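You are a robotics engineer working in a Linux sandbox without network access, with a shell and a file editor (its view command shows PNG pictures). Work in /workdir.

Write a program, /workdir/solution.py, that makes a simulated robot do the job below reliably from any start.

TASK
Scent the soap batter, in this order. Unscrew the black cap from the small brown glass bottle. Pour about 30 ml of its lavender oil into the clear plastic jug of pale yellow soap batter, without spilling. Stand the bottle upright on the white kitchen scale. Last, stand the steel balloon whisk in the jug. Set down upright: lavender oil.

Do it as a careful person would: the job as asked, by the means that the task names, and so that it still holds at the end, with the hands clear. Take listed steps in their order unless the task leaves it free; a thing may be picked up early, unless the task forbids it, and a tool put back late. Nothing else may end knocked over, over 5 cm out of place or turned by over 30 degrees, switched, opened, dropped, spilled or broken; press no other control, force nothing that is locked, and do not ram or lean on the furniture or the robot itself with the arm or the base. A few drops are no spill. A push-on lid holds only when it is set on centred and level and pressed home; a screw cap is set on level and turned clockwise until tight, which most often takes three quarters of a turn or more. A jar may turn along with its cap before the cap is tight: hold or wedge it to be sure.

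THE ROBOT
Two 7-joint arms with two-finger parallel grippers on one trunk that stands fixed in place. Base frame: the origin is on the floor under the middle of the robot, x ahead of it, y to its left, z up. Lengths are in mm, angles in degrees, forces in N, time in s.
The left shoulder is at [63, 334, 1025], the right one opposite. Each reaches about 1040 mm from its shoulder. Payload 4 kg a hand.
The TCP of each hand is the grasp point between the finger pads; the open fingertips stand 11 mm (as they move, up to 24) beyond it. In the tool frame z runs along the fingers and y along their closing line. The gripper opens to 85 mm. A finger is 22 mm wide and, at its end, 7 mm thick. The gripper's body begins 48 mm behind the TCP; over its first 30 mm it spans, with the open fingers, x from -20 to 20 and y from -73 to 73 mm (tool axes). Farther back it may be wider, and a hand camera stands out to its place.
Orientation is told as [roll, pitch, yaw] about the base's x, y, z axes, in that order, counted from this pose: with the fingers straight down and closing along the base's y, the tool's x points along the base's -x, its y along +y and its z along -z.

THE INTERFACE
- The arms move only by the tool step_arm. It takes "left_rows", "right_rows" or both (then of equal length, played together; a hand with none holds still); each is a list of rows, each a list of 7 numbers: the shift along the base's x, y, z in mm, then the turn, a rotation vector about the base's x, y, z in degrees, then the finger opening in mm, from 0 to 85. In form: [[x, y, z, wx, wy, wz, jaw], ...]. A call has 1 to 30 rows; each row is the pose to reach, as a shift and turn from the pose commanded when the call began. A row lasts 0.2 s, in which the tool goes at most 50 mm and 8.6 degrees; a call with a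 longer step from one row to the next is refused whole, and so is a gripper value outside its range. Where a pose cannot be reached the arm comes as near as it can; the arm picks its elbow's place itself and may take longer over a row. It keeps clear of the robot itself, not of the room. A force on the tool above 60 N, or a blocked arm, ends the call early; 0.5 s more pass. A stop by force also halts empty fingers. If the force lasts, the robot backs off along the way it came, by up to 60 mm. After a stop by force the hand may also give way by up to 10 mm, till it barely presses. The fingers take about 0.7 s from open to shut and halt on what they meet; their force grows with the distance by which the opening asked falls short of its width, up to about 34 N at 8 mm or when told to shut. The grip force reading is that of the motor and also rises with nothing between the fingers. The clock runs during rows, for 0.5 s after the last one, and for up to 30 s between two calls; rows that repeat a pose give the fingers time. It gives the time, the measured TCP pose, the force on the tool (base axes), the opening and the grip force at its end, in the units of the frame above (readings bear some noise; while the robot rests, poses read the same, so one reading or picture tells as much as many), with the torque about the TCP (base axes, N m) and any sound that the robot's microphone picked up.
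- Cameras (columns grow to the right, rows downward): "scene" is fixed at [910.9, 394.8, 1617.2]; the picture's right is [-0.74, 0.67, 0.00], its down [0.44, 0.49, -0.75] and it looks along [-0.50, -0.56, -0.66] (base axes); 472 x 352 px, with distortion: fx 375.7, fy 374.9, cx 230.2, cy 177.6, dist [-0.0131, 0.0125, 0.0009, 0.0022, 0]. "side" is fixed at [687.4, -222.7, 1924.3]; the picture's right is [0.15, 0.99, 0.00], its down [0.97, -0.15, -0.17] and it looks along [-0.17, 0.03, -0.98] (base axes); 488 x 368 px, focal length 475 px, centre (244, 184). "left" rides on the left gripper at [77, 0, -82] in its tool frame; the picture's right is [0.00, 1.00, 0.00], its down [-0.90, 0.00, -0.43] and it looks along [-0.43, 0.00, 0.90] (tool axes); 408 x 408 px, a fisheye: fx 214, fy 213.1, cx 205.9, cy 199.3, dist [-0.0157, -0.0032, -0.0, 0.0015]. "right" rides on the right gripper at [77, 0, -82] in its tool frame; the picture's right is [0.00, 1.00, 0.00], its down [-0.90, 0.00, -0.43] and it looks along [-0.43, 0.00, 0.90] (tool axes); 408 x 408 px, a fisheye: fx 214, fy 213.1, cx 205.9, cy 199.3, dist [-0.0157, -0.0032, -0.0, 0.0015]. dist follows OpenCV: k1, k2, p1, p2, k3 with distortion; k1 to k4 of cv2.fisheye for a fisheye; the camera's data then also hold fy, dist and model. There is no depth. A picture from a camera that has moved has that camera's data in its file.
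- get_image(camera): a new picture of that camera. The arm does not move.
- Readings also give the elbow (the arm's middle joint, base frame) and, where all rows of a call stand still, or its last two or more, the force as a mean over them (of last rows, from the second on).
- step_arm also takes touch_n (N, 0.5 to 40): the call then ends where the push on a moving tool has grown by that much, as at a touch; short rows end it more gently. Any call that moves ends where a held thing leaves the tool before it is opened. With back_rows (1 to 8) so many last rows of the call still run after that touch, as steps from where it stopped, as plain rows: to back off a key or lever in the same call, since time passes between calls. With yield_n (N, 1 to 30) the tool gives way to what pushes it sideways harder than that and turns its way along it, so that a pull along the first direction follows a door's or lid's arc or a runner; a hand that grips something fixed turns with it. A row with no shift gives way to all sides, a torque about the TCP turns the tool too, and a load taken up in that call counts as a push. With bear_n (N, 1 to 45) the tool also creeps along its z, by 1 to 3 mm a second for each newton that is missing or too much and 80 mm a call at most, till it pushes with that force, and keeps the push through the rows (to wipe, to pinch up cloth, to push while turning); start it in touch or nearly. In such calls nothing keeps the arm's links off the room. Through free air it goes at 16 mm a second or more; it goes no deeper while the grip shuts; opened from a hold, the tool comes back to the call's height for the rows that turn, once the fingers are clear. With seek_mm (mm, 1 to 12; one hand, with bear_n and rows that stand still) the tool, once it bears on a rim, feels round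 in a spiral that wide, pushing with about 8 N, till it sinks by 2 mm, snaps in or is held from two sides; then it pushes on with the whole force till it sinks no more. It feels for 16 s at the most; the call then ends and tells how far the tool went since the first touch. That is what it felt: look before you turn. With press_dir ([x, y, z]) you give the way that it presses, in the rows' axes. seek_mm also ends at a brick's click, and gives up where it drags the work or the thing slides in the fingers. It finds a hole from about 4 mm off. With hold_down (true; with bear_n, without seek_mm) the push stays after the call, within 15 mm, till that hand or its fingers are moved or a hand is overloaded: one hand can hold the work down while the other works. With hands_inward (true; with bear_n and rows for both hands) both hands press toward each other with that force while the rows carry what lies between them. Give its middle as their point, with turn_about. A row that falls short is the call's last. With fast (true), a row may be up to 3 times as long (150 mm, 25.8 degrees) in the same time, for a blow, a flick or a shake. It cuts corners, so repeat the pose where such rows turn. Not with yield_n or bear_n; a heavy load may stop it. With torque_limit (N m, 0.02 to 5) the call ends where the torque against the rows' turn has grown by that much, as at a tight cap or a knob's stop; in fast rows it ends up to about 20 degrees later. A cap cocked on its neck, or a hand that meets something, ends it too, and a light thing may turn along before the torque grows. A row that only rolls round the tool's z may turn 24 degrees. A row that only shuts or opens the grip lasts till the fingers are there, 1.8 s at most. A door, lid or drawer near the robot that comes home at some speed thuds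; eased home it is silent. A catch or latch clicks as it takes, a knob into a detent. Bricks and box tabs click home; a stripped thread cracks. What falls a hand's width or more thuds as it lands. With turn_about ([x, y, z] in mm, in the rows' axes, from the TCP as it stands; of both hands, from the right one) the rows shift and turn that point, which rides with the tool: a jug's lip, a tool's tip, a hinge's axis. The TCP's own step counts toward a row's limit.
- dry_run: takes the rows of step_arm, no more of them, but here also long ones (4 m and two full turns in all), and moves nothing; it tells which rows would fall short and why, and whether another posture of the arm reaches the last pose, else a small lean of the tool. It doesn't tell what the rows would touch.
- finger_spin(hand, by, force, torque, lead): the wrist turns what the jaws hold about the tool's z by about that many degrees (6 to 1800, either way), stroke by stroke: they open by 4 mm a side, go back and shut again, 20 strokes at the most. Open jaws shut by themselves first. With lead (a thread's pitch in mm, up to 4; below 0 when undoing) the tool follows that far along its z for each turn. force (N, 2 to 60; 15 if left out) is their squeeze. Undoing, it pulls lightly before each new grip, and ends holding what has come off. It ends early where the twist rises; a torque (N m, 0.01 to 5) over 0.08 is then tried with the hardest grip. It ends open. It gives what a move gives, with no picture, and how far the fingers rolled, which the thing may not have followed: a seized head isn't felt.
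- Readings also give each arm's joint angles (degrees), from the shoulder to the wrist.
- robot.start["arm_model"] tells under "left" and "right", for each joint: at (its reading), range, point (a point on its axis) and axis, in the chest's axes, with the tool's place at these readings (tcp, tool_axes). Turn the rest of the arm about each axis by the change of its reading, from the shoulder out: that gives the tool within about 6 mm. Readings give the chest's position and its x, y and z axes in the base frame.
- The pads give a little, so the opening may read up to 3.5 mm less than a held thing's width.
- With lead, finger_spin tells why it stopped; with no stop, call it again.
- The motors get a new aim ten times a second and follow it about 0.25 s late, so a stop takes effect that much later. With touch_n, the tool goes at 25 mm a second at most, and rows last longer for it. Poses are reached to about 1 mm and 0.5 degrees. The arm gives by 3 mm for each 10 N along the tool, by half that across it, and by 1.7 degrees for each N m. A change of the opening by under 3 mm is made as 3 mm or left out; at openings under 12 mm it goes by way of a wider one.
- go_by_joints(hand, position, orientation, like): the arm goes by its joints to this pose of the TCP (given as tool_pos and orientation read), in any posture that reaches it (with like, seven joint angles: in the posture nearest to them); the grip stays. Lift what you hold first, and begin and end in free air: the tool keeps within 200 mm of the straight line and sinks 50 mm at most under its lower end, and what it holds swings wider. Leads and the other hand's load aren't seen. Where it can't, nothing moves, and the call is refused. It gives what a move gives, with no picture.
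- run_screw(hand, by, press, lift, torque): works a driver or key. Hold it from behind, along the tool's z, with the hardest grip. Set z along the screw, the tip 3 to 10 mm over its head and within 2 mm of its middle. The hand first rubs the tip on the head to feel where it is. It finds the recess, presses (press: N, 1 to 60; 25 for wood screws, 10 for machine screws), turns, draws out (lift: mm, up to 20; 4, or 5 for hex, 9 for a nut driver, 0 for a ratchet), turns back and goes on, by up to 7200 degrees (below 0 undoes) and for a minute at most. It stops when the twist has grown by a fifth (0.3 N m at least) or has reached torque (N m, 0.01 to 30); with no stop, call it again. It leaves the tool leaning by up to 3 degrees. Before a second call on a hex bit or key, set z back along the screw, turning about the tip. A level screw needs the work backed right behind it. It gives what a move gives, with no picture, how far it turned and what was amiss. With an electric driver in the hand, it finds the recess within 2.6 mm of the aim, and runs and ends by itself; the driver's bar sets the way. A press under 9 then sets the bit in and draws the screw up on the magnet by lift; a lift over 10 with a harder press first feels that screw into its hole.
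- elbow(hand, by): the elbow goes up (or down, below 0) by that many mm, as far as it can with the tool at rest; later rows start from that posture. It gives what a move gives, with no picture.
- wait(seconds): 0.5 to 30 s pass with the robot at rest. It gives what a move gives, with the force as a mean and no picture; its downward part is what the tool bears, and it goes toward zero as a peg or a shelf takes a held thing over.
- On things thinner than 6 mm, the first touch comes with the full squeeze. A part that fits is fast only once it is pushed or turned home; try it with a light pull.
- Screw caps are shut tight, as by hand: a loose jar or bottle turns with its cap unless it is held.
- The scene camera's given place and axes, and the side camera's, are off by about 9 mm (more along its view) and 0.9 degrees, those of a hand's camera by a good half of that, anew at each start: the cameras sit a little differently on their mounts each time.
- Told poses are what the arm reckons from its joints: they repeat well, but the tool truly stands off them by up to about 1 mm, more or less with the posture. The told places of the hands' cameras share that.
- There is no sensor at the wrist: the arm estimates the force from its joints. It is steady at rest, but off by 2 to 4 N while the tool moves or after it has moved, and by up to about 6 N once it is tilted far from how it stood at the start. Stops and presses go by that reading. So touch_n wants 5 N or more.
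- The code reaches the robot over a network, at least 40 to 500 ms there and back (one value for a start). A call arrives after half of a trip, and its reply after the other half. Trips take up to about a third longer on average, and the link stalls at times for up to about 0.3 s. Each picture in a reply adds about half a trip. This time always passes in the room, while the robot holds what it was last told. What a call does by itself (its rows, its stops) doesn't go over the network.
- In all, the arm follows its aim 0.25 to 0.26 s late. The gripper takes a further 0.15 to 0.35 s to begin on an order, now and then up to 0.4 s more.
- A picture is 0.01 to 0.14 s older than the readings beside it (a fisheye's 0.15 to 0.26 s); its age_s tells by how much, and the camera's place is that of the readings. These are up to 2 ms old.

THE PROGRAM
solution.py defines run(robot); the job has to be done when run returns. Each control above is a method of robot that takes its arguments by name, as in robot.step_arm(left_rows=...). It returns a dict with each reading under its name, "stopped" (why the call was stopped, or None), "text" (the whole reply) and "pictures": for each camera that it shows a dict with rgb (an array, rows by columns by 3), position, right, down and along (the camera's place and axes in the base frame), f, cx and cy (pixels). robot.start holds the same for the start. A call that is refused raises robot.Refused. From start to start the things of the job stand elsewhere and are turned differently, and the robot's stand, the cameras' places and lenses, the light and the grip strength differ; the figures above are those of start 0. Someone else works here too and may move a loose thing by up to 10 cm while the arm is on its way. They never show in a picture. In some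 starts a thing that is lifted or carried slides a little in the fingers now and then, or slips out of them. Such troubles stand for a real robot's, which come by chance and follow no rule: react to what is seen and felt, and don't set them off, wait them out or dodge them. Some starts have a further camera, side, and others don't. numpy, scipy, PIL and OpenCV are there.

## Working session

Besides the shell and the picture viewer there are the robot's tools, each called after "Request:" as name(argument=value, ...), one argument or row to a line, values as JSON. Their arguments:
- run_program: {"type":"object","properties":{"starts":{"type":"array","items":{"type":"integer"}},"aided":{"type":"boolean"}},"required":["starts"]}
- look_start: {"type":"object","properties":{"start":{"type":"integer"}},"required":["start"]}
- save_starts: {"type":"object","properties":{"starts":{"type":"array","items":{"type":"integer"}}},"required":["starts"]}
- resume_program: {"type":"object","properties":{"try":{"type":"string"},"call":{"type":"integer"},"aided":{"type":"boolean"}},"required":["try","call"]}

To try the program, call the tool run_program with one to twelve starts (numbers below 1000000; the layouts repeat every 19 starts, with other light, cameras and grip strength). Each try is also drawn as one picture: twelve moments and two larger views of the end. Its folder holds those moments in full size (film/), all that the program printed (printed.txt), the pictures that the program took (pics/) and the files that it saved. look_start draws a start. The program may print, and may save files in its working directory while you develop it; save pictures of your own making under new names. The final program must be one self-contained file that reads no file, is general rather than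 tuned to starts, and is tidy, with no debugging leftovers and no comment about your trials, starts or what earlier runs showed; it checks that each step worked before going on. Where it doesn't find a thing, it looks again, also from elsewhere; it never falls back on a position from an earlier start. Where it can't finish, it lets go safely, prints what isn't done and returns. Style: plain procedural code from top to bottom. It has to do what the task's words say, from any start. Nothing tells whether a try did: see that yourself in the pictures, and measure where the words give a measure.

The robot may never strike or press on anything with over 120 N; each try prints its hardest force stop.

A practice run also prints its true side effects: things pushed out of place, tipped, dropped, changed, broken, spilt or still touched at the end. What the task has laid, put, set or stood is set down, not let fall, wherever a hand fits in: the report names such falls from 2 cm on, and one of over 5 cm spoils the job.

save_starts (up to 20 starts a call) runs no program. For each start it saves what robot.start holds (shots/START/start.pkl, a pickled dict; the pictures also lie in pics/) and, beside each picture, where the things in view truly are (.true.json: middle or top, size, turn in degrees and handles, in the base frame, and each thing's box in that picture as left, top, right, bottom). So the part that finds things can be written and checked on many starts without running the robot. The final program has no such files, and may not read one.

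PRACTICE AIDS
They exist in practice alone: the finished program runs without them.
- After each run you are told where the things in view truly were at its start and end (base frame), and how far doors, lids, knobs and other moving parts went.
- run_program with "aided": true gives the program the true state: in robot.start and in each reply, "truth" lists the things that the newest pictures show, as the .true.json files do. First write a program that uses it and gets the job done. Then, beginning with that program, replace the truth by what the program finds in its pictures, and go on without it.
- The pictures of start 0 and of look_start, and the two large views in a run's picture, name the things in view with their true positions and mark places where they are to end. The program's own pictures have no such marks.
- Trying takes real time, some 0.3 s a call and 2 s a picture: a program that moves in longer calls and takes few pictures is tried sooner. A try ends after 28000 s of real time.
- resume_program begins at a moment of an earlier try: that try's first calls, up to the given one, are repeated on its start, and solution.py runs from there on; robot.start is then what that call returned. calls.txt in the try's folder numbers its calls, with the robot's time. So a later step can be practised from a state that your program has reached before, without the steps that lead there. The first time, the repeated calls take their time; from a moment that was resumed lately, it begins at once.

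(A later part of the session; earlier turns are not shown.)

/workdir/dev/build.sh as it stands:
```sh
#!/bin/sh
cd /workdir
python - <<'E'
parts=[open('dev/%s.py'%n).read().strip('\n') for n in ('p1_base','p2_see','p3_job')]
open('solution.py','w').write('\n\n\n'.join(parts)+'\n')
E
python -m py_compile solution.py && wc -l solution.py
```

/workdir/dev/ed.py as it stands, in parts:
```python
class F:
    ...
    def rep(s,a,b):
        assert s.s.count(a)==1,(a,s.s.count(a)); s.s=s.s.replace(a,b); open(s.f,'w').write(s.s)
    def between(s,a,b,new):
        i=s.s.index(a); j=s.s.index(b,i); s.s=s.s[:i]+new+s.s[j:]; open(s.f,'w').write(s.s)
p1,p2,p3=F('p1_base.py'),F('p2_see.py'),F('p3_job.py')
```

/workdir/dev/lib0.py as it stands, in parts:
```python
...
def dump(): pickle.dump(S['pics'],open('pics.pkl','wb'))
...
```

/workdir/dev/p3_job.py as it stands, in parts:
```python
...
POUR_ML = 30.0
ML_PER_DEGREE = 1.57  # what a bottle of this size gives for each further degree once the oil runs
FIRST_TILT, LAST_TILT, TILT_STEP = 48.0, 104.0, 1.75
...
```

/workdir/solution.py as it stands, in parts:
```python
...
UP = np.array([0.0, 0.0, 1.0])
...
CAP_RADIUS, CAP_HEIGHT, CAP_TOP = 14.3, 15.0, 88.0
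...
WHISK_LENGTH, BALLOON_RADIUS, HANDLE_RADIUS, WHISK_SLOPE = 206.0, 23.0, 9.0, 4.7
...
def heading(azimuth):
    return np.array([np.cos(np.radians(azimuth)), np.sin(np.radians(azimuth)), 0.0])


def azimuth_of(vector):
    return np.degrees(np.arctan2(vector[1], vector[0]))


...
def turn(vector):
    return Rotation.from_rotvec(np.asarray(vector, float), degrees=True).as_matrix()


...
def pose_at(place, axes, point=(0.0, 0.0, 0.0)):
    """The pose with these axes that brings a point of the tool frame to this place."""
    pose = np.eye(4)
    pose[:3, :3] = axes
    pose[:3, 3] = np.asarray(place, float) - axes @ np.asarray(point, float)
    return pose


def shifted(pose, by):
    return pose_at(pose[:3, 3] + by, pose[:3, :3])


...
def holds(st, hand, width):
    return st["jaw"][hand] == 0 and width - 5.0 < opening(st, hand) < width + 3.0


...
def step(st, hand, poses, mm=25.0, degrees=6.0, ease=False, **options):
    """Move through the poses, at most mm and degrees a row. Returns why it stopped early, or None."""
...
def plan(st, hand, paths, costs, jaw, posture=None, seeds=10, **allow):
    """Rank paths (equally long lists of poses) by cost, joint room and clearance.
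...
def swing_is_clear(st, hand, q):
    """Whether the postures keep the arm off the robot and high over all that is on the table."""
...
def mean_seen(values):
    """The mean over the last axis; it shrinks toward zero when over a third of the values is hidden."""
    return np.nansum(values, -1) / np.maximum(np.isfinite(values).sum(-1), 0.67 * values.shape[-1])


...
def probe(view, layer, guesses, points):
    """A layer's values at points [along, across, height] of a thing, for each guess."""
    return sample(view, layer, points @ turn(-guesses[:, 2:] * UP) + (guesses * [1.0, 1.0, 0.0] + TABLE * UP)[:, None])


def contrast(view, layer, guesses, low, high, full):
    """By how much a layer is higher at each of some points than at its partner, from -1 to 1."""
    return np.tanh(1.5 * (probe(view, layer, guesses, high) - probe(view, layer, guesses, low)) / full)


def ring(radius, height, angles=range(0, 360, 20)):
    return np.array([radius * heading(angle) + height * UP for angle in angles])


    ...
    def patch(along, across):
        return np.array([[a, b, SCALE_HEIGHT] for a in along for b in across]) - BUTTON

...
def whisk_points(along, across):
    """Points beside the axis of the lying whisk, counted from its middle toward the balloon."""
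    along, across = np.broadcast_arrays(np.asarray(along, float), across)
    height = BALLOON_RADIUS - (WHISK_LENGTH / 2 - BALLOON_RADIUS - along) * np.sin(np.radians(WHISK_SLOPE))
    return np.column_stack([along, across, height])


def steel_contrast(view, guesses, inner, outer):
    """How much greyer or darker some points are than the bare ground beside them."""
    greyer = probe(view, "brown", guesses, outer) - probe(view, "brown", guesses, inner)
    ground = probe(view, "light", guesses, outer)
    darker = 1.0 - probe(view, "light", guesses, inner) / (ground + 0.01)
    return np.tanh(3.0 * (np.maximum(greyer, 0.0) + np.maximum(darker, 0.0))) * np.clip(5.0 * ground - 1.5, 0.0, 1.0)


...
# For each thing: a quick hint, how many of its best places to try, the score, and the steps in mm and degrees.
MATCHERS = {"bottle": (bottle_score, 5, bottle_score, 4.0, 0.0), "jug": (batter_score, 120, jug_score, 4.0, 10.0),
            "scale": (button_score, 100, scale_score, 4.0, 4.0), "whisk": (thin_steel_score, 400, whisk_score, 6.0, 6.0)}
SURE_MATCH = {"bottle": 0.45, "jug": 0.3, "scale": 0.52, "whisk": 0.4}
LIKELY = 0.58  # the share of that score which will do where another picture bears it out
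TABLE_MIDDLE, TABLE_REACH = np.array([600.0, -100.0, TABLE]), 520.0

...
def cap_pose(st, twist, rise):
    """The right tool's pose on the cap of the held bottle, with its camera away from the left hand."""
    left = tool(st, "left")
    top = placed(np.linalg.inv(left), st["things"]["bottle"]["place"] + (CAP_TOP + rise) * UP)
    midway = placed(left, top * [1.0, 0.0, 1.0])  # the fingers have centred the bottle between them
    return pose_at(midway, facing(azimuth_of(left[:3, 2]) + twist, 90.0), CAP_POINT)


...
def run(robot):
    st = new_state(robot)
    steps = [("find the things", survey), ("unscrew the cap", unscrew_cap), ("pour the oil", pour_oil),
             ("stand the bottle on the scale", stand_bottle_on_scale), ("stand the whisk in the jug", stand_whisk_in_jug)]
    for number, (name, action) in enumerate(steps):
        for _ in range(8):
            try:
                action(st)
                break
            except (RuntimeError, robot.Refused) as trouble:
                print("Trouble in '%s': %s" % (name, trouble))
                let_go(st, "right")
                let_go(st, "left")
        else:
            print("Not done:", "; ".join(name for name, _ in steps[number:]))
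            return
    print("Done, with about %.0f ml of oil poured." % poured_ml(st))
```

Request:
run_program(
  starts=[101,104,106,109],
  aided=true,
)

```text
start 101: the program ran to its end; ended at 327 s after 147 calls; force stops 0; side effects: spilled 26 ml or g; something was spilt; picture: runs/020_start101/film.png
truly, at the start (base frame, mm): lavender oil bottle middle [521.0, -143.0, 842.0], turned 81.0 degrees; plastic funnel jug middle [457.0, -327.0, 860.0], turned -71.0 degrees; kitchen scale pan top [498.0, 180.0, 818.0], turned -90.0 degrees; large balloon whisk middle [775.0, -210.0, 817.0], turned 96.0 degrees; lavender oil bottle cap middle [521.0, -143.0, 880.0], turned 81.0 degrees; kitchen scale tare button middle [394.0, 125.0, 819.0], slid to -0.0 (shut 0.0, open 2.0)
truly, at the end (base frame, mm): lavender oil bottle middle [496.0, 184.0, 860.0], turned 92.0 degrees; plastic funnel jug middle [457.0, -327.0, 860.0], turned -71.0 degrees; kitchen scale pan top [498.0, 180.0, 818.0], turned -90.0 degrees; large balloon whisk middle [775.0, -210.0, 817.0], turned 96.0 degrees; kitchen scale middle [480.0, 180.0, 809.0], turned -90.0 degrees; kitchen scale tare button middle [394.0, 125.0, 819.0], slid to -0.0 (shut 0.0, open 2.0); steel measuring tablespoon middle [642.0, 139.0, 804.0], turned -82.0 degrees; alcohol spray bottle trigger middle [810.0, 230.0, 980.0], turned to -0.0 degrees (shut 0.0, open 20.0); alcohol spray bottle middle [810.0, 200.0, 912.0], turned -90.0 degrees
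truly, parts that move: kitchen scale tare button slides from 0 (shut) to 2 (open) mm: -0 at the start, -0 to -0 on the way, -0 at the end; alcohol spray bottle trigger turns from 0 (shut) to 20 (open) degrees: -0 at the start, -0 to -0 on the way, -0 at the end; turbo button slides from 0 (shut) to 2 (open) mm: -0 at the start, -0 to -0 on the way, -0 at the end; blend button slides from 0 (shut) to 2 (open) mm: -0 at the start, -0 to -0 on the way, -0 at the end; mixing disc turns from 0 (shut) to 360 (open) degrees: 0 at the start, 0 to 0 on the way, 0 at the end
last 90.0

start 104: the program ran to its end; ended at 360 s after 147 calls; force stops 0; side effects: spilled 32 ml or g; something was spilt; picture: runs/020_start104/film.png
truly, at the start (base frame, mm): lavender oil bottle middle [623.0, -58.0, 842.0], turned 111.0 degrees; plastic funnel jug middle [452.0, -29.0, 860.0], turned -124.0 degrees; kitchen scale pan top [548.0, 180.0, 818.0], turned -90.0 degrees; large balloon whisk middle [820.0, -192.0, 817.0], turned 90.0 degrees; lavender oil bottle cap middle [623.0, -58.0, 880.0], turned 111.0 degrees; kitchen scale tare button middle [444.0, 125.0, 819.0], slid to -0.0 (shut 0.0, open 2.0); kitchen scale middle [530.0, 180.0, 809.0], turned -90.0 degrees
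truly, at the end (base frame, mm): lavender oil bottle middle [546.0, 185.0, 860.0], turned 120.0 degrees; plastic funnel jug middle [452.0, -29.0, 860.0], turned -124.0 degrees; kitchen scale pan top [548.0, 180.0, 818.0], turned -90.0 degrees; large balloon whisk middle [820.0, -192.0, 817.0], turned 90.0 degrees; kitchen scale middle [530.0, 180.0, 809.0], turned -90.0 degrees; kitchen scale tare button middle [444.0, 125.0, 819.0], slid to -0.0 (shut 0.0, open 2.0); steel measuring tablespoon middle [692.0, 139.0, 804.0], turned -82.0 degrees; alcohol spray bottle trigger middle [860.0, 231.0, 980.0], turned to -0.0 degrees (shut 0.0, open 20.0); alcohol spray bottle middle [860.0, 200.0, 912.0], turned -90.0 degrees
truly, parts that move: kitchen scale tare button slides from 0 (shut) to 2 (open) mm: -0 at the start, -0 to -0 on the way, -0 at the end; alcohol spray bottle trigger turns from 0 (shut) to 20 (open) degrees: -0 at the start, -0 to -0 on the way, -0 at the end; turbo button slides from 0 (shut) to 2 (open) mm: -0 at the start, -0 to -0 on the way, -0 at the end; blend button slides from 0 (shut) to 2 (open) mm: -0 at the start, -0 to -0 on the way, -0 at the end
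last 93.5

start 106: the program ran to its end; ended at 346 s after 149 calls; force stops 0; side effects: spilled 36 ml or g; something was spilt; picture: runs/020_start106/film.png
truly, at the start (base frame, mm): lavender oil bottle middle [549.0, -87.0, 842.0], turned -42.0 degrees; plastic funnel jug middle [429.0, -420.0, 860.0], turned -172.0 degrees; kitchen scale pan top [498.0, 130.0, 818.0], turned -90.0 degrees; large balloon whisk middle [712.0, -174.0, 817.0], turned 82.0 degrees; kitchen scale tare button middle [394.0, 75.0, 819.0], slid to -0.0 (shut 0.0, open 2.0); lavender oil bottle cap middle [549.0, -87.0, 880.0], turned -42.0 degrees; kitchen scale middle [480.0, 130.0, 809.0], turned -90.0 degrees; steel measuring tablespoon middle [642.0, 89.0, 804.0], turned -82.0 degrees
truly, at the end (base frame, mm): lavender oil bottle middle [496.0, 137.0, 860.0], turned -43.0 degrees; plastic funnel jug middle [429.0, -420.0, 860.0], turned -172.0 degrees; kitchen scale pan top [498.0, 130.0, 818.0], turned -90.0 degrees; large balloon whisk middle [712.0, -174.0, 817.0], turned 82.0 degrees; kitchen scale middle [480.0, 130.0, 809.0], turned -90.0 degrees; kitchen scale tare button middle [394.0, 75.0, 819.0], slid to -0.0 (shut 0.0, open 2.0); steel measuring tablespoon middle [642.0, 89.0, 804.0], turned -82.0 degrees; alcohol spray bottle trigger middle [810.0, 180.0, 980.0], turned to -0.0 degrees (shut 0.0, open 20.0); alcohol spray bottle middle [810.0, 150.0, 912.0], turned -90.0 degrees
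truly, parts that move: kitchen scale tare button slides from 0 (shut) to 2 (open) mm: -0 at the start, -0 to -0 on the way, -0 at the end; alcohol spray bottle trigger turns from 0 (shut) to 20 (open) degrees: -0 at the start, -0 to -0 on the way, -0 at the end; turbo button slides from 0 (shut) to 2 (open) mm: -0 at the start, -0 to -0 on the way, -0 at the end; blend button slides from 0 (shut) to 2 (open) mm: -0 at the start, -0 to -0 on the way, -0 at the end
last 98.0

start 109: the program crashed; ended at 225 s after 125 calls; force stops 0; side effects: lavender oil was dropped, not set down; something was spilt; lavender oil bottle was let fall 12 cm into its place; picture: runs/020_start109/film.png
truly, at the start (base frame, mm): lavender oil bottle middle [482.0, -57.0, 842.0], turned 20.0 degrees; plastic funnel jug middle [396.0, -223.0, 860.0], turned 68.0 degrees; kitchen scale pan top [448.0, 180.0, 818.0], turned -90.0 degrees; large balloon whisk middle [723.0, -166.0, 817.0], turned 90.0 degrees; lavender oil bottle cap middle [482.0, -57.0, 880.0], turned 20.0 degrees; kitchen scale tare button middle [344.0, 125.0, 819.0], slid to -0.0 (shut 0.0, open 2.0); kitchen scale middle [430.0, 180.0, 809.0], turned -90.0 degrees; steel measuring tablespoon middle [592.0, 139.0, 804.0], turned -82.0 degrees
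truly, at the end (base frame, mm): lavender oil bottle middle [494.0, 65.0, 843.0], turned 10.0 degrees; plastic funnel jug middle [396.0, -223.0, 860.0], turned 68.0 degrees; kitchen scale pan top [448.0, 180.0, 818.0], turned -90.0 degrees; large balloon whisk middle [723.0, -166.0, 817.0], turned 90.0 degrees; steel measuring tablespoon middle [592.0, 139.0, 804.0], turned -82.0 degrees; kitchen scale middle [430.0, 180.0, 809.0], turned -90.0 degrees; kitchen scale tare button middle [344.0, 125.0, 819.0], slid to -0.0 (shut 0.0, open 2.0); lavender oil bottle cap middle [597.0, -170.0, 808.0], turned -13.0 degrees; alcohol spray bottle middle [760.0, 200.0, 912.0], turned -90.0 degrees; alcohol spray bottle trigger middle [760.0, 231.0, 980.0], turned to -0.0 degrees (shut 0.0, open 20.0)
truly, parts that move: kitchen scale tare button slides from 0 (shut) to 2 (open) mm: -0 at the start, -0 to -0 on the way, -0 at the end; alcohol spray bottle trigger turns from 0 (shut) to 20 (open) degrees: -0 at the start, -0 to -0 on the way, -0 at the end; turbo button slides from 0 (shut) to 2 (open) mm: -0 at the start, -0 to -0 on the way, -0 at the end; blend button slides from 0 (shut) to 2 (open) mm: -0 at the start, -0 to -0 on the way, -0 at the end
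last 116.0
Traceback (most recent call last):
  File "solution.py", line 1272, in run
    way = POUR_WAYS[carry_bottle(st, paths, np.zeros(len(paths)), 40.0)]
                    ~~~~~~~~~~~~^^^^^^^^^^^^^^^^^^^^^^^^^^^^^^^^^^^^^^^
  File "solution.py", line 793, in carry_bottle
    move(st, "left", [paths[number][0]], degrees=4.0, ease=True)
    ~~~~^^^^^^^^^^^^^^^^^^^^^^^^^^^^^^^^^^^^^^^^^^^^^^^^^^^^^^^^
  File "solution.py", line 131, in move
    raise RuntimeError(stopped)
RuntimeError: stopped in row 11 (left hand): the held thing left the tool; the commanded pose is now the measured one
```

```bash
cd /workdir && cp dev/final_v1.py solution.py && cd dev && python wu2.py '020_*'
```

```text
(no output)
```

View /workdir/dev/b.png

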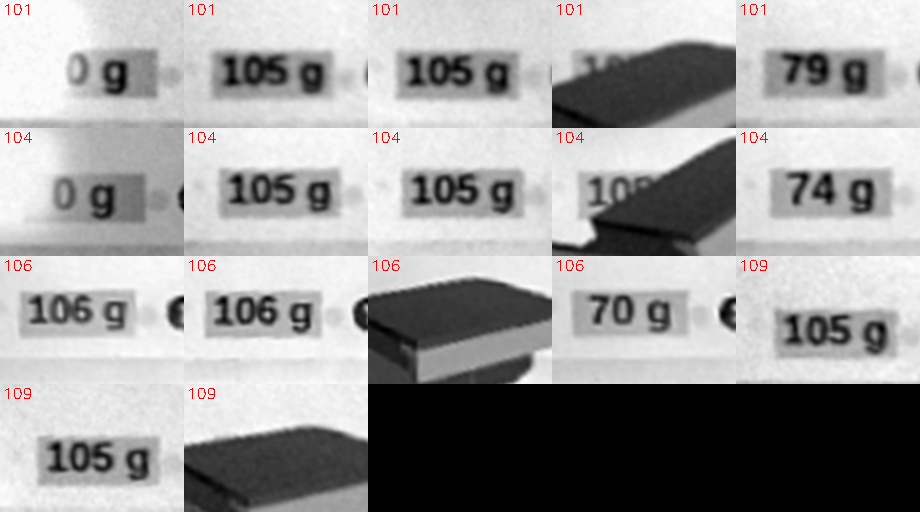

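```bash
cd /workdir/dev && sed -i 's/^ML_PER_DEGREE = 1.57 /ML_PER_DEGREE = 1.43 /' p3_job.py && grep -n '^ML_PER' p3_job.py && cat ed.py && awk 'length>120 {print FILENAME":"FNR": "$0}' p1_base.py p2_see.py p3_job.py
```

```text
196:ML_PER_DEGREE = 1.43  # what a bottle of this size gives for each further degree once the oil runs
class F:
    def __init__(s,f): s.f=f; s.s=open(f).read()
    def rep(s,a,b):
        assert s.s.count(a)==1,(a,s.s.count(a)); s.s=s.s.replace(a,b); open(s.f,'w').write(s.s)
    def between(s,a,b,new):
        i=s.s.index(a); j=s.s.index(b,i); s.s=s.s[:i]+new+s.s[j:]; open(s.f,'w').write(s.s)
p1,p2,p3=F('p1_base.py'),F('p2_see.py'),F('p3_job.py')
p1_base.py:193:     fingers = [[0, side * (jaw / 2 + out), z, radius] for out, z, radius in ((5, 3, 14), (15, -28, 19)) for side in (1, -1)]
p1_base.py:259:         q[fresh] = st["random"].uniform([-70, 0, -60, 40, -130, -90, -170], [90, 60, 60, 130, 130, 90, 170], (fresh.sum(), 7))
p1_base.py:300:         via = np.clip((begin + posture) / 2.0 + st["random"].normal(0.0, spread + 8.0 * refusals, 7), low + 8.0, high - 8.0)
p1_base.py:322:             if np.linalg.norm(stray, axis=1).max() < 70.0 and stray[:, 2].min() > -25.0 and swing_is_clear(st, hand, leg):
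p2_see.py:140:     top = np.maximum(*[0.45 * edge(radius, height, range(-90, 91, 15)) + 0.15 * edge(radius, height - 8.0, (-100, -90, 90, 100))
p2_see.py:151:     yellow = probe(view, "yellow", guesses, np.vstack([ring(radius, BATTER_HEIGHT, range(0, 360, 30)) for radius in (22.0, 44.0)]))
p2_see.py:168:     rim = contrast(view, "light", guesses, ring(6.0, 21.0, range(0, 360, 45)), ring(14.0, SCALE_HEIGHT, range(0, 360, 45)), 0.4)
p2_see.py:180:     pale = mean_seen(np.clip(2.5 - 10.0 * probe(view, "green", guesses, np.vstack([display, ring(6.0, 21.0)])), 0.0, 1.0))
p2_see.py:181:     name = mean_seen(contrast(view, "light", guesses, patch((91.0, 91.0), 0.8 * across), patch((82.0, 100.0), 0.8 * across), 0.12))
p2_see.py:182:     plate = np.vstack([patch((-50.0, 10.0, 70.0), (-65.0, 0.0, 65.0)), patch((-103.0, -65.0), (-55.0, -20.0, 20.0, 55.0))])
p2_see.py:183:     white = np.clip(6.0 * probe(view, "light", guesses, plate) - 8.0 * np.abs(probe(view, "brown", guesses, plate)) - 2.5, 0.0, 1.0)
p2_see.py:203:     return mean_seen(steel_contrast(view, guesses, ring(0.0, 16.0, range(0, 360, 45)), ring(24.0, 16.0, range(0, 360, 45))))
p2_see.py:208:     handle, balloon, width = np.arange(-95.0, -5.0, 14.0), np.array([15.0, 35.0, 55.0, 70.0, 85.0]), np.array([6.0, 13.0, 19.0, 22.0, 21.0])
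p2_see.py:209:     slim = np.minimum(*[steel_contrast(view, guesses, whisk_points(handle, 5.5 * side), whisk_points(handle, 17.0 * side)) for side in (1, -1)])
p2_see.py:210:     wires = np.minimum(*[sum(steel_contrast(view, guesses, whisk_points(balloon, share * side * width), whisk_points(balloon, side * (width + 12.0)))
p2_see.py:236:             "scale": (button_score, 100, scale_score, 4.0, 4.0), "whisk": (thin_steel_score, 400, whisk_score, 6.0, 6.0)}
p2_see.py:325:     for swerve, distance in itertools.product((0.0, -25.0, 25.0, -50.0, 50.0, -75.0, 75.0), (270.0, 350.0, 440.0, 540.0)):
p3_job.py:51:         move(st, "left", [approach(bottle_pose(st["things"]["bottle"]["place"], LEFT_AZIMUTHS[number]))[stage]], mm=18.0)
p3_job.py:110:     return [shifted(over, 75.0 * UP + aside), over, cap_pose(st, -CAP_STROKE / 2, 0.0), cap_pose(st, CAP_STROKE / 2, 0.0)]
p3_job.py:150:             if not step(st, "right", [shifted(turned, 9.0 * UP)], mm=2.0, touch_n=8) and holds(st, "right", 2 * CAP_RADIUS):
p3_job.py:165:     for swerve, distance, twist in itertools.product(range(-105, 106, 15), (90.0, 120.0, 160.0, 210.0), (-45.0, 0.0, 45.0)):
p3_job.py:211:     return pose_at(jug - 8.0 * way - 6.0 * heading(azimuth) + height * UP, turn(tilt * np.cross(UP, way)) @ upright, lip)
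p3_job.py:311:     return pose_at(whisk["place"] + (WHISK_LENGTH / 2 - BALLOON_RADIUS) * heading(whisk["azimuth"]) + BALLOON_RADIUS * UP, axes)
p3_job.py:364:     for swerve, distance, twist in itertools.product(range(-90, 91, 30), (10.0, 50.0, 100.0, 150.0, 200.0), range(-90, 91, 30)):
p3_job.py:365:         balloon = frame[:3, 3] - BALLOON_RADIUS * UP + distance * heading(azimuth_of(shoulder - whisk["place"]) + swerve)
p3_job.py:373:             costs.append(0.4 * max(np.hypot(*(swept[-1, -5] - shoulder)[:2]) - 660.0, 0.0) + 0.03 * (distance + abs(twist))
p3_job.py:391:     move(st, "right", [shifted(st["aim"]["right"], 10.0 * UP), shifted(down, 10.0 * UP), down], mm=12.0, degrees=4.0, ease=True)
p3_job.py:428:         ranked = plan(st, "right", *ways_into_jug(st, grip, descent(st, grip)[0]), WHISK_JAW, posture, ignore=("whisk",))
p3_job.py:526:              ("stand the bottle on the scale", stand_bottle_on_scale), ("stand the whisk in the jug", stand_whisk_in_jug)]
```

```bash
cd /workdir/dev && sh build.sh && cp ../solution.py /tmp/before.py && python - <<'EOF'
from ed import *
def brk(f, line_key, at, indent):
    line=[l for l in f.s.split('\n') if line_key in l]; assert len(line)==1,(line_key,line)
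    line=line[0]; i=line.rindex(at)
    f.rep(line, line[:i].rstrip()+'\n'+' '*indent+line[i:])
brk(p1,'fingers = [[0, side','for out, z',15)
brk(p1,'q[fresh] = st','(fresh.sum()',40)
brk(p1,'via = np.clip','low + 8.0',22)
p1.rep('''if np.linalg.norm(stray, axis=1).max() < 70.0 and stray[:, 2].min() > -25.0 and swing_is_clear(st, hand, leg):''',
 '''if (np.linalg.norm(stray, axis=1).max() < 70.0 and stray[:, 2].min() > -25.0
                    and swing_is_clear(st, hand, leg)):''')
brk(p2,'top = np.maximum(*[0.45','+ 0.15 *',23)
brk(p2,'yellow = probe(view, "yellow"','np.vstack',19)
brk(p2,'rim = contrast(','ring(6.0',19)
brk(p2,'pale = mean_seen','0.0, 1.0))',29)
brk(p2,'name = mean_seen','patch((91.0',30)
brk(p2,'plate = np.vstack','patch((-103',23)
brk(p2,'white = np.clip(6.0','- 8.0 *',20)
brk(p2,'return mean_seen(steel_contrast(view, guesses, ring(0.0','ring(0.0',36)
brk(p2,'slim = np.minimum','for side',24)
brk(p2,'wires = np.minimum','whisk_points(balloon, side',44)
p2.between('MATCHERS = {','SURE_MATCH','''MATCHERS = {"bottle": (bottle_score, 5, bottle_score, 4.0, 0.0),
            "jug": (batter_score, 120, jug_score, 4.0, 10.0),
            "scale": (button_score, 100, scale_score, 4.0, 4.0),
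            "whisk": (thin_steel_score, 400, whisk_score, 6.0, 6.0)}
''')
brk(p2,'for swerve, distance in itertools.product((0.0','(270.0',46)
brk(p3,'LEFT_AZIMUTHS[number]))[stage]','mm=18',13)
brk(p3,'return [shifted(over, 75.0','cap_pose(st, -CAP',12)
p3.rep('''if not step(st, "right", [shifted(turned, 9.0 * UP)], mm=2.0, touch_n=8) and holds(st, "right", 2 * CAP_RADIUS):''',
'''if (not step(st, "right", [shifted(turned, 9.0 * UP)], mm=2.0, touch_n=8)
                    and holds(st, "right", 2 * CAP_RADIUS)):''')
brk(p3,'range(-105, 106, 15)','(-45.0',53)
brk(p3,'return pose_at(jug - 8.0','turn(tilt',19)
brk(p3,'return pose_at(whisk["place"] + (WHISK','+ BALLOON_RADIUS * UP',19)
brk(p3,'(10.0, 50.0, 100.0, 150.0, 200.0)','range(-90',53)
p3.rep('''balloon = frame[:3, 3] - BALLOON_RADIUS * UP + distance * heading(azimuth_of(shoulder - whisk["place"]) + swerve)''',
'''balloon = (frame[:3, 3] - BALLOON_RADIUS * UP
                   + distance * heading(azimuth_of(shoulder - whisk["place"]) + swerve))''')
brk(p3,'costs.append(0.4 * max(np.hypot','+ 0.03',25)
brk(p3,'shifted(down, 10.0 * UP), down]','mm=12',9)
brk(p3,'ranked = plan(st, "right", *ways_into_jug','WHISK_JAW',22)
p3.between('    steps = [("find','    for number, (name','''    steps = [("find the things", survey),
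             ("unscrew the cap", unscrew_cap),
             ("pour the oil", pour_oil),
             ("stand the bottle on the scale", stand_bottle_on_scale),
             ("stand the whisk in the jug", stand_whisk_in_jug)]
''')
EOF
sh build.sh && python - <<'EOF'
import ast
print('same code:', ast.dump(ast.parse(open('/tmp/before.py').read()))==ast.dump(ast.parse(open('/workdir/solution.py').read())))
from ed import *
p2.rep('''    handle, balloon, width = np.arange(-95.0, -5.0, 14.0), np.array([15.0, 35.0, 55.0, 70.0, 85.0]), np.array([6.0, 13.0, 19.0, 22.0, 21.0])
''','''    handle = np.arange(-95.0, -5.0, 14.0)
    balloon, width = np.array([15.0, 35.0, 55.0, 70.0, 85.0]), np.array([6.0, 13.0, 19.0, 22.0, 21.0])
''')
EOF
sh build.sh; cd ..; rm -rf __pycache__; awk 'length>120' solution.py | wc -l; cp solution.py dev/final_v2.py
python - <<'EOF'
import ast,re
s=open('/workdir/solution.py').read(); t=ast.parse(s)
names=[n.name for n in t.body if isinstance(n,ast.FunctionDef)]+[x.id for n in t.body if isinstance(n,ast.Assign) for x in ast.walk(n.targets[0]) if isinstance(x,ast.Name)]
print('unused:',[n for n in names if len(re.findall(r'\b'+n+r'\b',s))<2])
EOF
```

```text
1260 solution.py
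1291 solution.py
same code: True
1292 solution.py
1
unused: []
```

Request:
run_program(
  starts=[110,111,112,113,114,115,116,117,118,119],
)

```text
start 110: the program ran to its end; ended at 367 s after 211 calls; force stops 0; side effects: none; picture: runs/021_start110/film.png
truly, at the start (base frame, mm): lavender oil bottle middle [412.0, -132.0, 842.0], turned 113.0 degrees; plastic funnel jug middle [476.0, -271.0, 860.0], turned 90.0 degrees; kitchen scale pan top [498.0, 130.0, 818.0], turned -90.0 degrees; large balloon whisk middle [704.0, -218.0, 817.0], turned -105.0 degrees; lavender oil bottle cap middle [412.0, -132.0, 880.0], turned 113.0 degrees; steel measuring tablespoon middle [642.0, 89.0, 804.0], turned -82.0 degrees; kitchen scale middle [480.0, 130.0, 809.0], turned -90.0 degrees; alcohol spray bottle trigger middle [810.0, 180.0, 980.0], turned to -0.0 degrees (shut 0.0, open 20.0); kitchen scale tare button middle [394.0, 75.0, 819.0], slid to -0.0 (shut 0.0, open 2.0); alcohol spray bottle middle [810.0, 150.0, 912.0], turned -90.0 degrees
truly, at the end (base frame, mm): lavender oil bottle middle [498.0, 134.0, 860.0], turned 122.0 degrees; plastic funnel jug middle [476.0, -271.0, 860.0], turned 90.0 degrees; kitchen scale pan top [498.0, 130.0, 818.0], turned -90.0 degrees; large balloon whisk middle [476.0, -244.0, 891.0], turned -93.0 degrees; kitchen scale tare button middle [394.0, 75.0, 819.0], slid to -0.0 (shut 0.0, open 2.0); kitchen scale middle [480.0, 130.0, 809.0], turned -90.0 degrees; lavender oil bottle cap middle [376.0, -339.0, 807.0], turned 84.0 degrees; steel measuring tablespoon middle [642.0, 89.0, 804.0], turned -82.0 degrees; alcohol spray bottle trigger middle [810.0, 180.0, 980.0], turned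 to -0.0 degrees (shut 0.0, open 20.0); alcohol spray bottle middle [810.0, 150.0, 912.0], turned -90.0 degrees
truly, parts that move: alcohol spray bottle trigger turns from 0 (shut) to 20 (open) degrees: -0 at the start, -0 to -0 on the way, -0 at the end; kitchen scale tare button slides from 0 (shut) to 2 (open) mm: -0 at the start, -0 to -0 on the way, -0 at the end; turbo button slides from 0 (shut) to 2 (open) mm: -0 at the start, -0 to -0 on the way, -0 at the end; blend button slides from 0 (shut) to 2 (open) mm: -0 at the start, -0 to -0 on the way, -0 at the end
Done, with about 30 ml of oil poured.

start 111: the program ran to its end; ended at 442 s after 292 calls; force stops 0; side effects: none; picture: runs/021_start111/film.png
truly, at the start (base frame, mm): lavender oil bottle middle [481.0, -7.0, 842.0], turned -63.0 degrees; plastic funnel jug middle [470.0, -364.0, 860.0], turned -11.0 degrees; kitchen scale pan top [548.0, 180.0, 818.0], turned -90.0 degrees; large balloon whisk middle [864.0, -223.0, 817.0], turned -58.0 degrees; lavender oil bottle cap middle [481.0, -7.0, 880.0], turned -63.0 degrees; kitchen scale tare button middle [444.0, 125.0, 819.0], slid to -0.0 (shut 0.0, open 2.0); kitchen scale middle [530.0, 180.0, 809.0], turned -90.0 degrees
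truly, at the end (base frame, mm): lavender oil bottle middle [547.0, 183.0, 860.0], turned -53.0 degrees; plastic funnel jug middle [470.0, -364.0, 860.0], turned -11.0 degrees; kitchen scale pan top [548.0, 180.0, 818.0], turned -90.0 degrees; large balloon whisk middle [485.0, -345.0, 892.0], turned -118.0 degrees; lavender oil bottle cap middle [595.0, -121.0, 807.0], turned -92.0 degrees; kitchen scale tare button middle [444.0, 125.0, 819.0], slid to -0.0 (shut 0.0, open 2.0); kitchen scale middle [530.0, 180.0, 809.0], turned -90.0 degrees; steel measuring tablespoon middle [692.0, 139.0, 804.0], turned -82.0 degrees
truly, parts that move: kitchen scale tare button slides from 0 (shut) to 2 (open) mm: -0 at the start, -0 to -0 on the way, -0 at the end; alcohol spray bottle trigger turns from 0 (shut) to 20 (open) degrees: -0 at the start, -0 to -0 on the way, -0 at the end; turbo button slides from 0 (shut) to 2 (open) mm: -0 at the start, -0 to -0 on the way, -0 at the end; blend button slides from 0 (shut) to 2 (open) mm: -0 at the start, -0 to -0 on the way, -0 at the end; mixing disc turns from 0 (shut) to 360 (open) degrees: 0 at the start, 0 to 0 on the way, 0 at the end
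Trouble in 'stand the whisk in the jug': the whisk is not seen where it was
Trouble in 'stand the whisk in the jug': the whisk is not seen where it was
Trouble in 'stand the whisk in the jug': the whisk is not seen where it was
Done, with about 30 ml of oil poured.

start 112: the program ran to its end; ended at 447 s after 248 calls; force stops 0; side effects: none; picture: runs/021_start112/film.png
truly, at the start (base frame, mm): lavender oil bottle middle [524.0, -97.0, 842.0], turned 132.0 degrees; plastic funnel jug middle [459.0, -334.0, 860.0], turned -20.0 degrees; kitchen scale pan top [498.0, 130.0, 818.0], turned -90.0 degrees; large balloon whisk middle [679.0, -112.0, 817.0], turned -19.0 degrees; lavender oil bottle cap middle [524.0, -97.0, 880.0], turned 132.0 degrees; kitchen scale tare button middle [394.0, 75.0, 819.0], slid to -0.0 (shut 0.0, open 2.0); kitchen scale middle [480.0, 130.0, 809.0], turned -90.0 degrees; steel measuring tablespoon middle [642.0, 89.0, 804.0], turned -82.0 degrees; alcohol spray bottle trigger middle [810.0, 180.0, 980.0], turned to -0.0 degrees (shut 0.0, open 20.0)
truly, at the end (base frame, mm): lavender oil bottle middle [498.0, 134.0, 860.0], turned 62.0 degrees; plastic funnel jug middle [459.0, -334.0, 860.0], turned -20.0 degrees; kitchen scale pan top [498.0, 130.0, 818.0], turned -90.0 degrees; large balloon whisk middle [473.0, -316.0, 891.0], turned -117.0 degrees; kitchen scale tare button middle [394.0, 75.0, 819.0], slid to -0.0 (shut 0.0, open 2.0); kitchen scale middle [480.0, 130.0, 809.0], turned -90.0 degrees; lavender oil bottle cap middle [647.0, -203.0, 808.0], turned 102.0 degrees; steel measuring tablespoon middle [642.0, 89.0, 804.0], turned -82.0 degrees; alcohol spray bottle trigger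 middle [810.0, 180.0, 980.0], turned to -0.0 degrees (shut 0.0, open 20.0); alcohol spray bottle middle [810.0, 150.0, 912.0], turned -90.0 degrees
truly, parts that move: kitchen scale tare button slides from 0 (shut) to 2 (open) mm: -0 at the start, -0 to -0 on the way, -0 at the end; alcohol spray bottle trigger turns from 0 (shut) to 20 (open) degrees: -0 at the start, -0 to -0 on the way, -0 at the end; turbo button slides from 0 (shut) to 2 (open) mm: -0 at the start, -0 to -0 on the way, -0 at the end; blend button slides from 0 (shut) to 2 (open) mm: -0 at the start, -0 to -0 on the way, -0 at the end; mixing disc turns from 0 (shut) to 360 (open) degrees: -0 at the start, -0 to -0 on the way, -0 at the end
Trouble in 'stand the whisk in the jug': stopped in row 5 (right hand): the held thing left the tool; the commanded pose is now the measured one
Done, with about 30 ml of oil poured.

start 113: the program ran to its end; ended at 397 s after 231 calls; force stops 0; side effects: none; picture: runs/021_start113/film.png
truly, at the start (base frame, mm): lavender oil bottle middle [425.0, -115.0, 842.0], turned -7.0 degrees; plastic funnel jug middle [482.0, -336.0, 860.0], turned -158.0 degrees; kitchen scale pan top [548.0, 180.0, 818.0], turned -90.0 degrees; large balloon whisk middle [777.0, -250.0, 817.0], turned -148.0 degrees; lavender oil bottle cap middle [425.0, -115.0, 880.0], turned -7.0 degrees; kitchen scale tare button middle [444.0, 125.0, 819.0], slid to -0.0 (shut 0.0, open 2.0); kitchen scale middle [530.0, 180.0, 809.0], turned -90.0 degrees
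truly, at the end (base frame, mm): lavender oil bottle middle [549.0, 186.0, 860.0], turned 20.0 degrees; plastic funnel jug middle [482.0, -336.0, 860.0], turned -158.0 degrees; kitchen scale pan top [548.0, 180.0, 818.0], turned -90.0 degrees; large balloon whisk middle [470.0, -360.0, 893.0], turned 74.0 degrees; kitchen scale tare button middle [444.0, 125.0, 819.0], slid to -0.0 (shut 0.0, open 2.0); lavender oil bottle cap middle [616.0, -204.0, 807.0], turned -37.0 degrees; kitchen scale middle [530.0, 180.0, 809.0], turned -90.0 degrees; steel measuring tablespoon middle [692.0, 139.0, 804.0], turned -82.0 degrees
truly, parts that move: kitchen scale tare button slides from 0 (shut) to 2 (open) mm: -0 at the start, -0 to -0 on the way, -0 at the end; alcohol spray bottle trigger turns from 0 (shut) to 20 (open) degrees: -0 at the start, -0 to -0 on the way, -0 at the end; turbo button slides from 0 (shut) to 2 (open) mm: -0 at the start, -0 to -0 on the way, -0 at the end; mixing disc turns from 0 (shut) to 360 (open) degrees: 0 at the start, -0.1 to 0.3 on the way, 0.3 at the end; blend button slides from 0 (shut) to 2 (open) mm: -0 at the start, -0 to -0 on the way, -0 at the end
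Done, with about 30 ml of oil poured.

start 114: the program ran to its end; ended at 346 s after 214 calls; force stops 0; side effects: none; picture: runs/021_start114/film.png
truly, at the start (base frame, mm): lavender oil bottle middle [614.0, -8.0, 842.0], turned -10.0 degrees; plastic funnel jug middle [536.0, -471.0, 860.0], turned 142.0 degrees; kitchen scale pan top [548.0, 130.0, 818.0], turned -90.0 degrees; large balloon whisk middle [720.0, -181.0, 817.0], turned -144.0 degrees; kitchen scale tare button middle [444.0, 75.0, 819.0], slid to -0.0 (shut 0.0, open 2.0); lavender oil bottle cap middle [614.0, -8.0, 880.0], turned -10.0 degrees
truly, at the end (base frame, mm): lavender oil bottle middle [548.0, 132.0, 860.0], turned -20.0 degrees; plastic funnel jug middle [536.0, -471.0, 860.0], turned 142.0 degrees; kitchen scale pan top [548.0, 130.0, 818.0], turned -90.0 degrees; large balloon whisk middle [541.0, -446.0, 893.0], turned -111.0 degrees; lavender oil bottle cap middle [512.0, -130.0, 807.0], turned -40.0 degrees; kitchen scale tare button middle [444.0, 75.0, 819.0], slid to -0.0 (shut 0.0, open 2.0); steel measuring tablespoon middle [692.0, 89.0, 804.0], turned -82.0 degrees; kitchen scale middle [530.0, 130.0, 809.0], turned -90.0 degrees
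truly, parts that move: kitchen scale tare button slides from 0 (shut) to 2 (open) mm: -0 at the start, -0 to -0 on the way, -0 at the end; alcohol spray bottle trigger turns from 0 (shut) to 20 (open) degrees: -0 at the start, -0 to -0 on the way, -0 at the end; mixing disc turns from 0 (shut) to 360 (open) degrees: -0 at the start, -0 to -0 on the way, -0 at the end; turbo button slides from 0 (shut) to 2 (open) mm: -0 at the start, -0 to -0 on the way, -0 at the end; blend button slides from 0 (shut) to 2 (open) mm: -0 at the start, -0 to -0 on the way, -0 at the end
Done, with about 30 ml of oil poured.

start 115: the program ran to its end; ended at 402 s after 223 calls; force stops 0; side effects: none; picture: runs/021_start115/film.png
truly, at the start (base frame, mm): lavender oil bottle middle [538.0, -33.0, 842.0], turned -43.0 degrees; plastic funnel jug middle [436.0, -287.0, 860.0], turned -151.0 degrees; kitchen scale pan top [498.0, 130.0, 818.0], turned -90.0 degrees; large balloon whisk middle [749.0, -337.0, 817.0], turned -81.0 degrees; lavender oil bottle cap middle [538.0, -33.0, 880.0], turned -43.0 degrees; kitchen scale tare button middle [394.0, 75.0, 819.0], slid to -0.0 (shut 0.0, open 2.0); kitchen scale middle [480.0, 130.0, 809.0], turned -90.0 degrees
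truly, at the end (base frame, mm): lavender oil bottle middle [498.0, 135.0, 860.0], turned -43.0 degrees; plastic funnel jug middle [436.0, -287.0, 860.0], turned -151.0 degrees; kitchen scale pan top [498.0, 130.0, 818.0], turned -90.0 degrees; large balloon whisk middle [427.0, -266.0, 893.0], turned -76.0 degrees; kitchen scale tare button middle [394.0, 75.0, 819.0], slid to -0.0 (shut 0.0, open 2.0); kitchen scale middle [480.0, 130.0, 809.0], turned -90.0 degrees; steel measuring tablespoon middle [642.0, 89.0, 804.0], turned -82.0 degrees; lavender oil bottle cap middle [670.0, -125.0, 808.0], turned -73.0 degrees; alcohol spray bottle trigger middle [810.0, 180.0, 980.0], turned to -0.0 degrees (shut 0.0, open 20.0)
truly, parts that move: kitchen scale tare button slides from 0 (shut) to 2 (open) mm: -0 at the start, -0 to -0 on the way, -0 at the end; alcohol spray bottle trigger turns from 0 (shut) to 20 (open) degrees: -0 at the start, -0 to -0 on the way, -0 at the end; turbo button slides from 0 (shut) to 2 (open) mm: -0 at the start, -0 to -0 on the way, -0 at the end; blend button slides from 0 (shut) to 2 (open) mm: -0 at the start, -0 to -0 on the way, -0 at the end; mixing disc turns from 0 (shut) to 360 (open) degrees: 0 at the start, 0 to 0 on the way, 0 at the end
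Done, with about 30 ml of oil poured.

start 116: the program ran to its end; ended at 450 s after 225 calls; force stops 0; side effects: none; picture: runs/021_start116/film.png
truly, at the start (base frame, mm): lavender oil bottle middle [452.0, 5.0, 842.0], turned -85.0 degrees; plastic funnel jug middle [461.0, -172.0, 860.0], turned 140.0 degrees; kitchen scale pan top [548.0, 180.0, 818.0], turned -90.0 degrees; large balloon whisk middle [748.0, -123.0, 817.0], turned -175.0 degrees; lavender oil bottle cap middle [452.0, 5.0, 880.0], turned -85.0 degrees; kitchen scale tare button middle [444.0, 125.0, 819.0], slid to -0.0 (shut 0.0, open 2.0); kitchen scale middle [530.0, 180.0, 809.0], turned -90.0 degrees; steel measuring tablespoon middle [692.0, 139.0, 804.0], turned -82.0 degrees
truly, at the end (base frame, mm): lavender oil bottle middle [546.0, 184.0, 860.0], turned -66.0 degrees; plastic funnel jug middle [461.0, -172.0, 860.0], turned 140.0 degrees; kitchen scale pan top [548.0, 180.0, 818.0], turned -90.0 degrees; large balloon whisk middle [457.0, -146.0, 893.0], turned -88.0 degrees; kitchen scale tare button middle [444.0, 125.0, 819.0], slid to -0.0 (shut 0.0, open 2.0); kitchen scale middle [530.0, 180.0, 809.0], turned -90.0 degrees; lavender oil bottle cap middle [604.0, -36.0, 807.0], turned -71.0 degrees; steel measuring tablespoon middle [692.0, 139.0, 804.0], turned -82.0 degrees; alcohol spray bottle trigger middle [860.0, 230.0, 980.0], turned to -0.0 degrees (shut 0.0, open 20.0); alcohol spray bottle middle [860.0, 200.0, 912.0], turned -90.0 degrees
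truly, parts that move: kitchen scale tare button slides from 0 (shut) to 2 (open) mm: -0 at the start, -0 to -0 on the way, -0 at the end; alcohol spray bottle trigger turns from 0 (shut) to 20 (open) degrees: -0 at the start, -0 to -0 on the way, -0 at the end; turbo button slides from 0 (shut) to 2 (open) mm: -0 at the start, -0 to -0 on the way, -0 at the end; blend button slides from 0 (shut) to 2 (open) mm: -0 at the start, -0 to -0 on the way, -0 at the end; mixing disc turns from 0 (shut) to 360 (open) degrees: -0 at the start, -0 to -0 on the way, -0 at the end
Done, with about 30 ml of oil poured.

start 117: the program ran to its end; ended at 359 s after 216 calls; force stops 0; side effects: none; picture: runs/021_start117/film.png
truly, at the start (base frame, mm): lavender oil bottle middle [515.0, -17.0, 842.0], turned 62.0 degrees; plastic funnel jug middle [353.0, -72.0, 860.0], turned -93.0 degrees; kitchen scale pan top [448.0, 130.0, 818.0], turned -90.0 degrees; large balloon whisk middle [609.0, -236.0, 817.0], turned 54.0 degrees; lavender oil bottle cap middle [515.0, -17.0, 880.0], turned 62.0 degrees; kitchen scale tare button middle [344.0, 75.0, 819.0], slid to -0.0 (shut 0.0, open 2.0); kitchen scale middle [430.0, 130.0, 809.0], turned -90.0 degrees; steel measuring tablespoon middle [592.0, 89.0, 804.0], turned -82.0 degrees; alcohol spray bottle trigger middle [760.0, 181.0, 980.0], turned to -0.0 degrees (shut 0.0, open 20.0)
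truly, at the end (base frame, mm): lavender oil bottle middle [448.0, 135.0, 860.0], turned 63.0 degrees; plastic funnel jug middle [353.0, -72.0, 860.0], turned -93.0 degrees; kitchen scale pan top [448.0, 130.0, 818.0], turned -90.0 degrees; large balloon whisk middle [331.0, -76.0, 891.0], turned 1.0 degrees; kitchen scale tare button middle [344.0, 75.0, 819.0], slid to -0.0 (shut 0.0, open 2.0); kitchen scale middle [430.0, 130.0, 809.0], turned -90.0 degrees; steel measuring tablespoon middle [592.0, 89.0, 804.0], turned -82.0 degrees; lavender oil bottle cap middle [619.0, -77.0, 808.0], turned 79.0 degrees; alcohol spray bottle trigger middle [760.0, 181.0, 980.0], turned to -0.0 degrees (shut 0.0, open 20.0); alcohol spray bottle middle [760.0, 150.0, 912.0], turned -90.0 degrees
truly, parts that move: kitchen scale tare button slides from 0 (shut) to 2 (open) mm: -0 at the start, -0 to -0 on the way, -0 at the end; alcohol spray bottle trigger turns from 0 (shut) to 20 (open) degrees: -0 at the start, -0 to -0 on the way, -0 at the end; turbo button slides from 0 (shut) to 2 (open) mm: -0 at the start, -0 to -0 on the way, -0 at the end; blend button slides from 0 (shut) to 2 (open) mm: -0 at the start, -0 to -0 on the way, -0 at the end; mixing disc turns from 0 (shut) to 360 (open) degrees: -0 at the start, -0 to -0 on the way, -0 at the end
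Done, with about 30 ml of oil poured.

start 118: the program ran to its end; ended at 542 s after 267 calls; force stops 0; side effects: none; picture: runs/021_start118/film.png
truly, at the start (base frame, mm): lavender oil bottle middle [526.0, -91.0, 842.0], turned 52.0 degrees; plastic funnel jug middle [405.0, -253.0, 860.0], turned -169.0 degrees; kitchen scale pan top [498.0, 180.0, 818.0], turned -90.0 degrees; large balloon whisk middle [801.0, -124.0, 817.0], turned 99.0 degrees; lavender oil bottle cap middle [526.0, -91.0, 880.0], turned 52.0 degrees; kitchen scale tare button middle [394.0, 125.0, 819.0], slid to -0.0 (shut 0.0, open 2.0); kitchen scale middle [480.0, 180.0, 809.0], turned -90.0 degrees
truly, at the end (base frame, mm): lavender oil bottle middle [499.0, 187.0, 860.0], turned 51.0 degrees; plastic funnel jug middle [405.0, -253.0, 860.0], turned -169.0 degrees; kitchen scale pan top [498.0, 180.0, 818.0], turned -90.0 degrees; large balloon whisk middle [408.0, -275.0, 893.0], turned 107.0 degrees; kitchen scale tare button middle [394.0, 125.0, 819.0], slid to -0.0 (shut 0.0, open 2.0); kitchen scale middle [480.0, 180.0, 809.0], turned -90.0 degrees; lavender oil bottle cap middle [655.0, -183.0, 808.0], turned 22.0 degrees; steel measuring tablespoon middle [642.0, 139.0, 804.0], turned -82.0 degrees; alcohol spray bottle trigger middle [810.0, 230.0, 980.0], turned to -0.0 degrees (shut 0.0, open 20.0)
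truly, parts that move: kitchen scale tare button slides from 0 (shut) to 2 (open) mm: -0 at the start, -0 to -0 on the way, -0 at the end; alcohol spray bottle trigger turns from 0 (shut) to 20 (open) degrees: -0 at the start, -0 to -0 on the way, -0 at the end; turbo button slides from 0 (shut) to 2 (open) mm: -0 at the start, -0 to -0 on the way, -0 at the end; blend button slides from 0 (shut) to 2 (open) mm: -0 at the start, -0 to -0 on the way, -0 at the end; mixing disc turns from 0 (shut) to 360 (open) degrees: 0 at the start, 0 to 0 on the way, -0 at the end
Trouble in 'stand the whisk in the jug': the arm fell short of its aim
Trouble in 'stand the whisk in the jug': stopped in row 5 (right hand): the held thing left the tool; the commanded pose is now the measured one
Done, with about 30 ml of oil poured.

start 119: the program ran to its end; ended at 367 s after 216 calls; force stops 0; side effects: none; picture: runs/021_start119/film.png
truly, at the start (base frame, mm): lavender oil bottle middle [339.0, 11.0, 842.0], turned 3.0 degrees; plastic funnel jug middle [431.0, -323.0, 860.0], turned 62.0 degrees; kitchen scale pan top [448.0, 180.0, 818.0], turned -90.0 degrees; large balloon whisk middle [731.0, -142.0, 817.0], turned 137.0 degrees; lavender oil bottle cap middle [339.0, 11.0, 880.0], turned 3.0 degrees; kitchen scale tare button middle [344.0, 125.0, 819.0], slid to -0.0 (shut 0.0, open 2.0); kitchen scale middle [430.0, 180.0, 809.0], turned -90.0 degrees; steel measuring tablespoon middle [592.0, 139.0, 804.0], turned -82.0 degrees
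truly, at the end (base frame, mm): lavender oil bottle middle [450.0, 190.0, 860.0], turned 29.0 degrees; plastic funnel jug middle [431.0, -323.0, 860.0], turned 62.0 degrees; kitchen scale pan top [448.0, 180.0, 818.0], turned -90.0 degrees; large balloon whisk middle [443.0, -298.0, 891.0], turned -119.0 degrees; lavender oil bottle cap middle [499.0, -121.0, 807.0], turned -71.0 degrees; kitchen scale tare button middle [344.0, 125.0, 819.0], slid to -0.0 (shut 0.0, open 2.0); steel measuring tablespoon middle [592.0, 139.0, 804.0], turned -82.0 degrees; kitchen scale middle [430.0, 180.0, 809.0], turned -90.0 degrees; kraft paper sheet middle [784.0, -343.0, 800.0], its own corners [[562.0, 37.0, 800.0], [546.0, -713.0, 800.0], [1006.0, -723.0, 800.0], [1022.0, 27.0, 800.0]], 100% lying open
truly, parts that move: kitchen scale tare button slides from 0 (shut) to 2 (open) mm: -0 at the start, -0 to -0 on the way, -0 at the end; alcohol spray bottle trigger turns from 0 (shut) to 20 (open) degrees: -0 at the start, -0 to -0 on the way, -0 at the end; turbo button slides from 0 (shut) to 2 (open) mm: -0 at the start, -0 to -0 on the way, -0 at the end; blend button slides from 0 (shut) to 2 (open) mm: -0 at the start, -0 to -0 on the way, -0 at the end; mixing disc turns from 0 (shut) to 360 (open) degrees: 0 at the start, 0 to 0 on the way, 0 at the end
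Done, with about 30 ml of oil poured.
```

```bash
cd /workdir/dev && python wu.py '021_*'
```

```text
116 no picture
```

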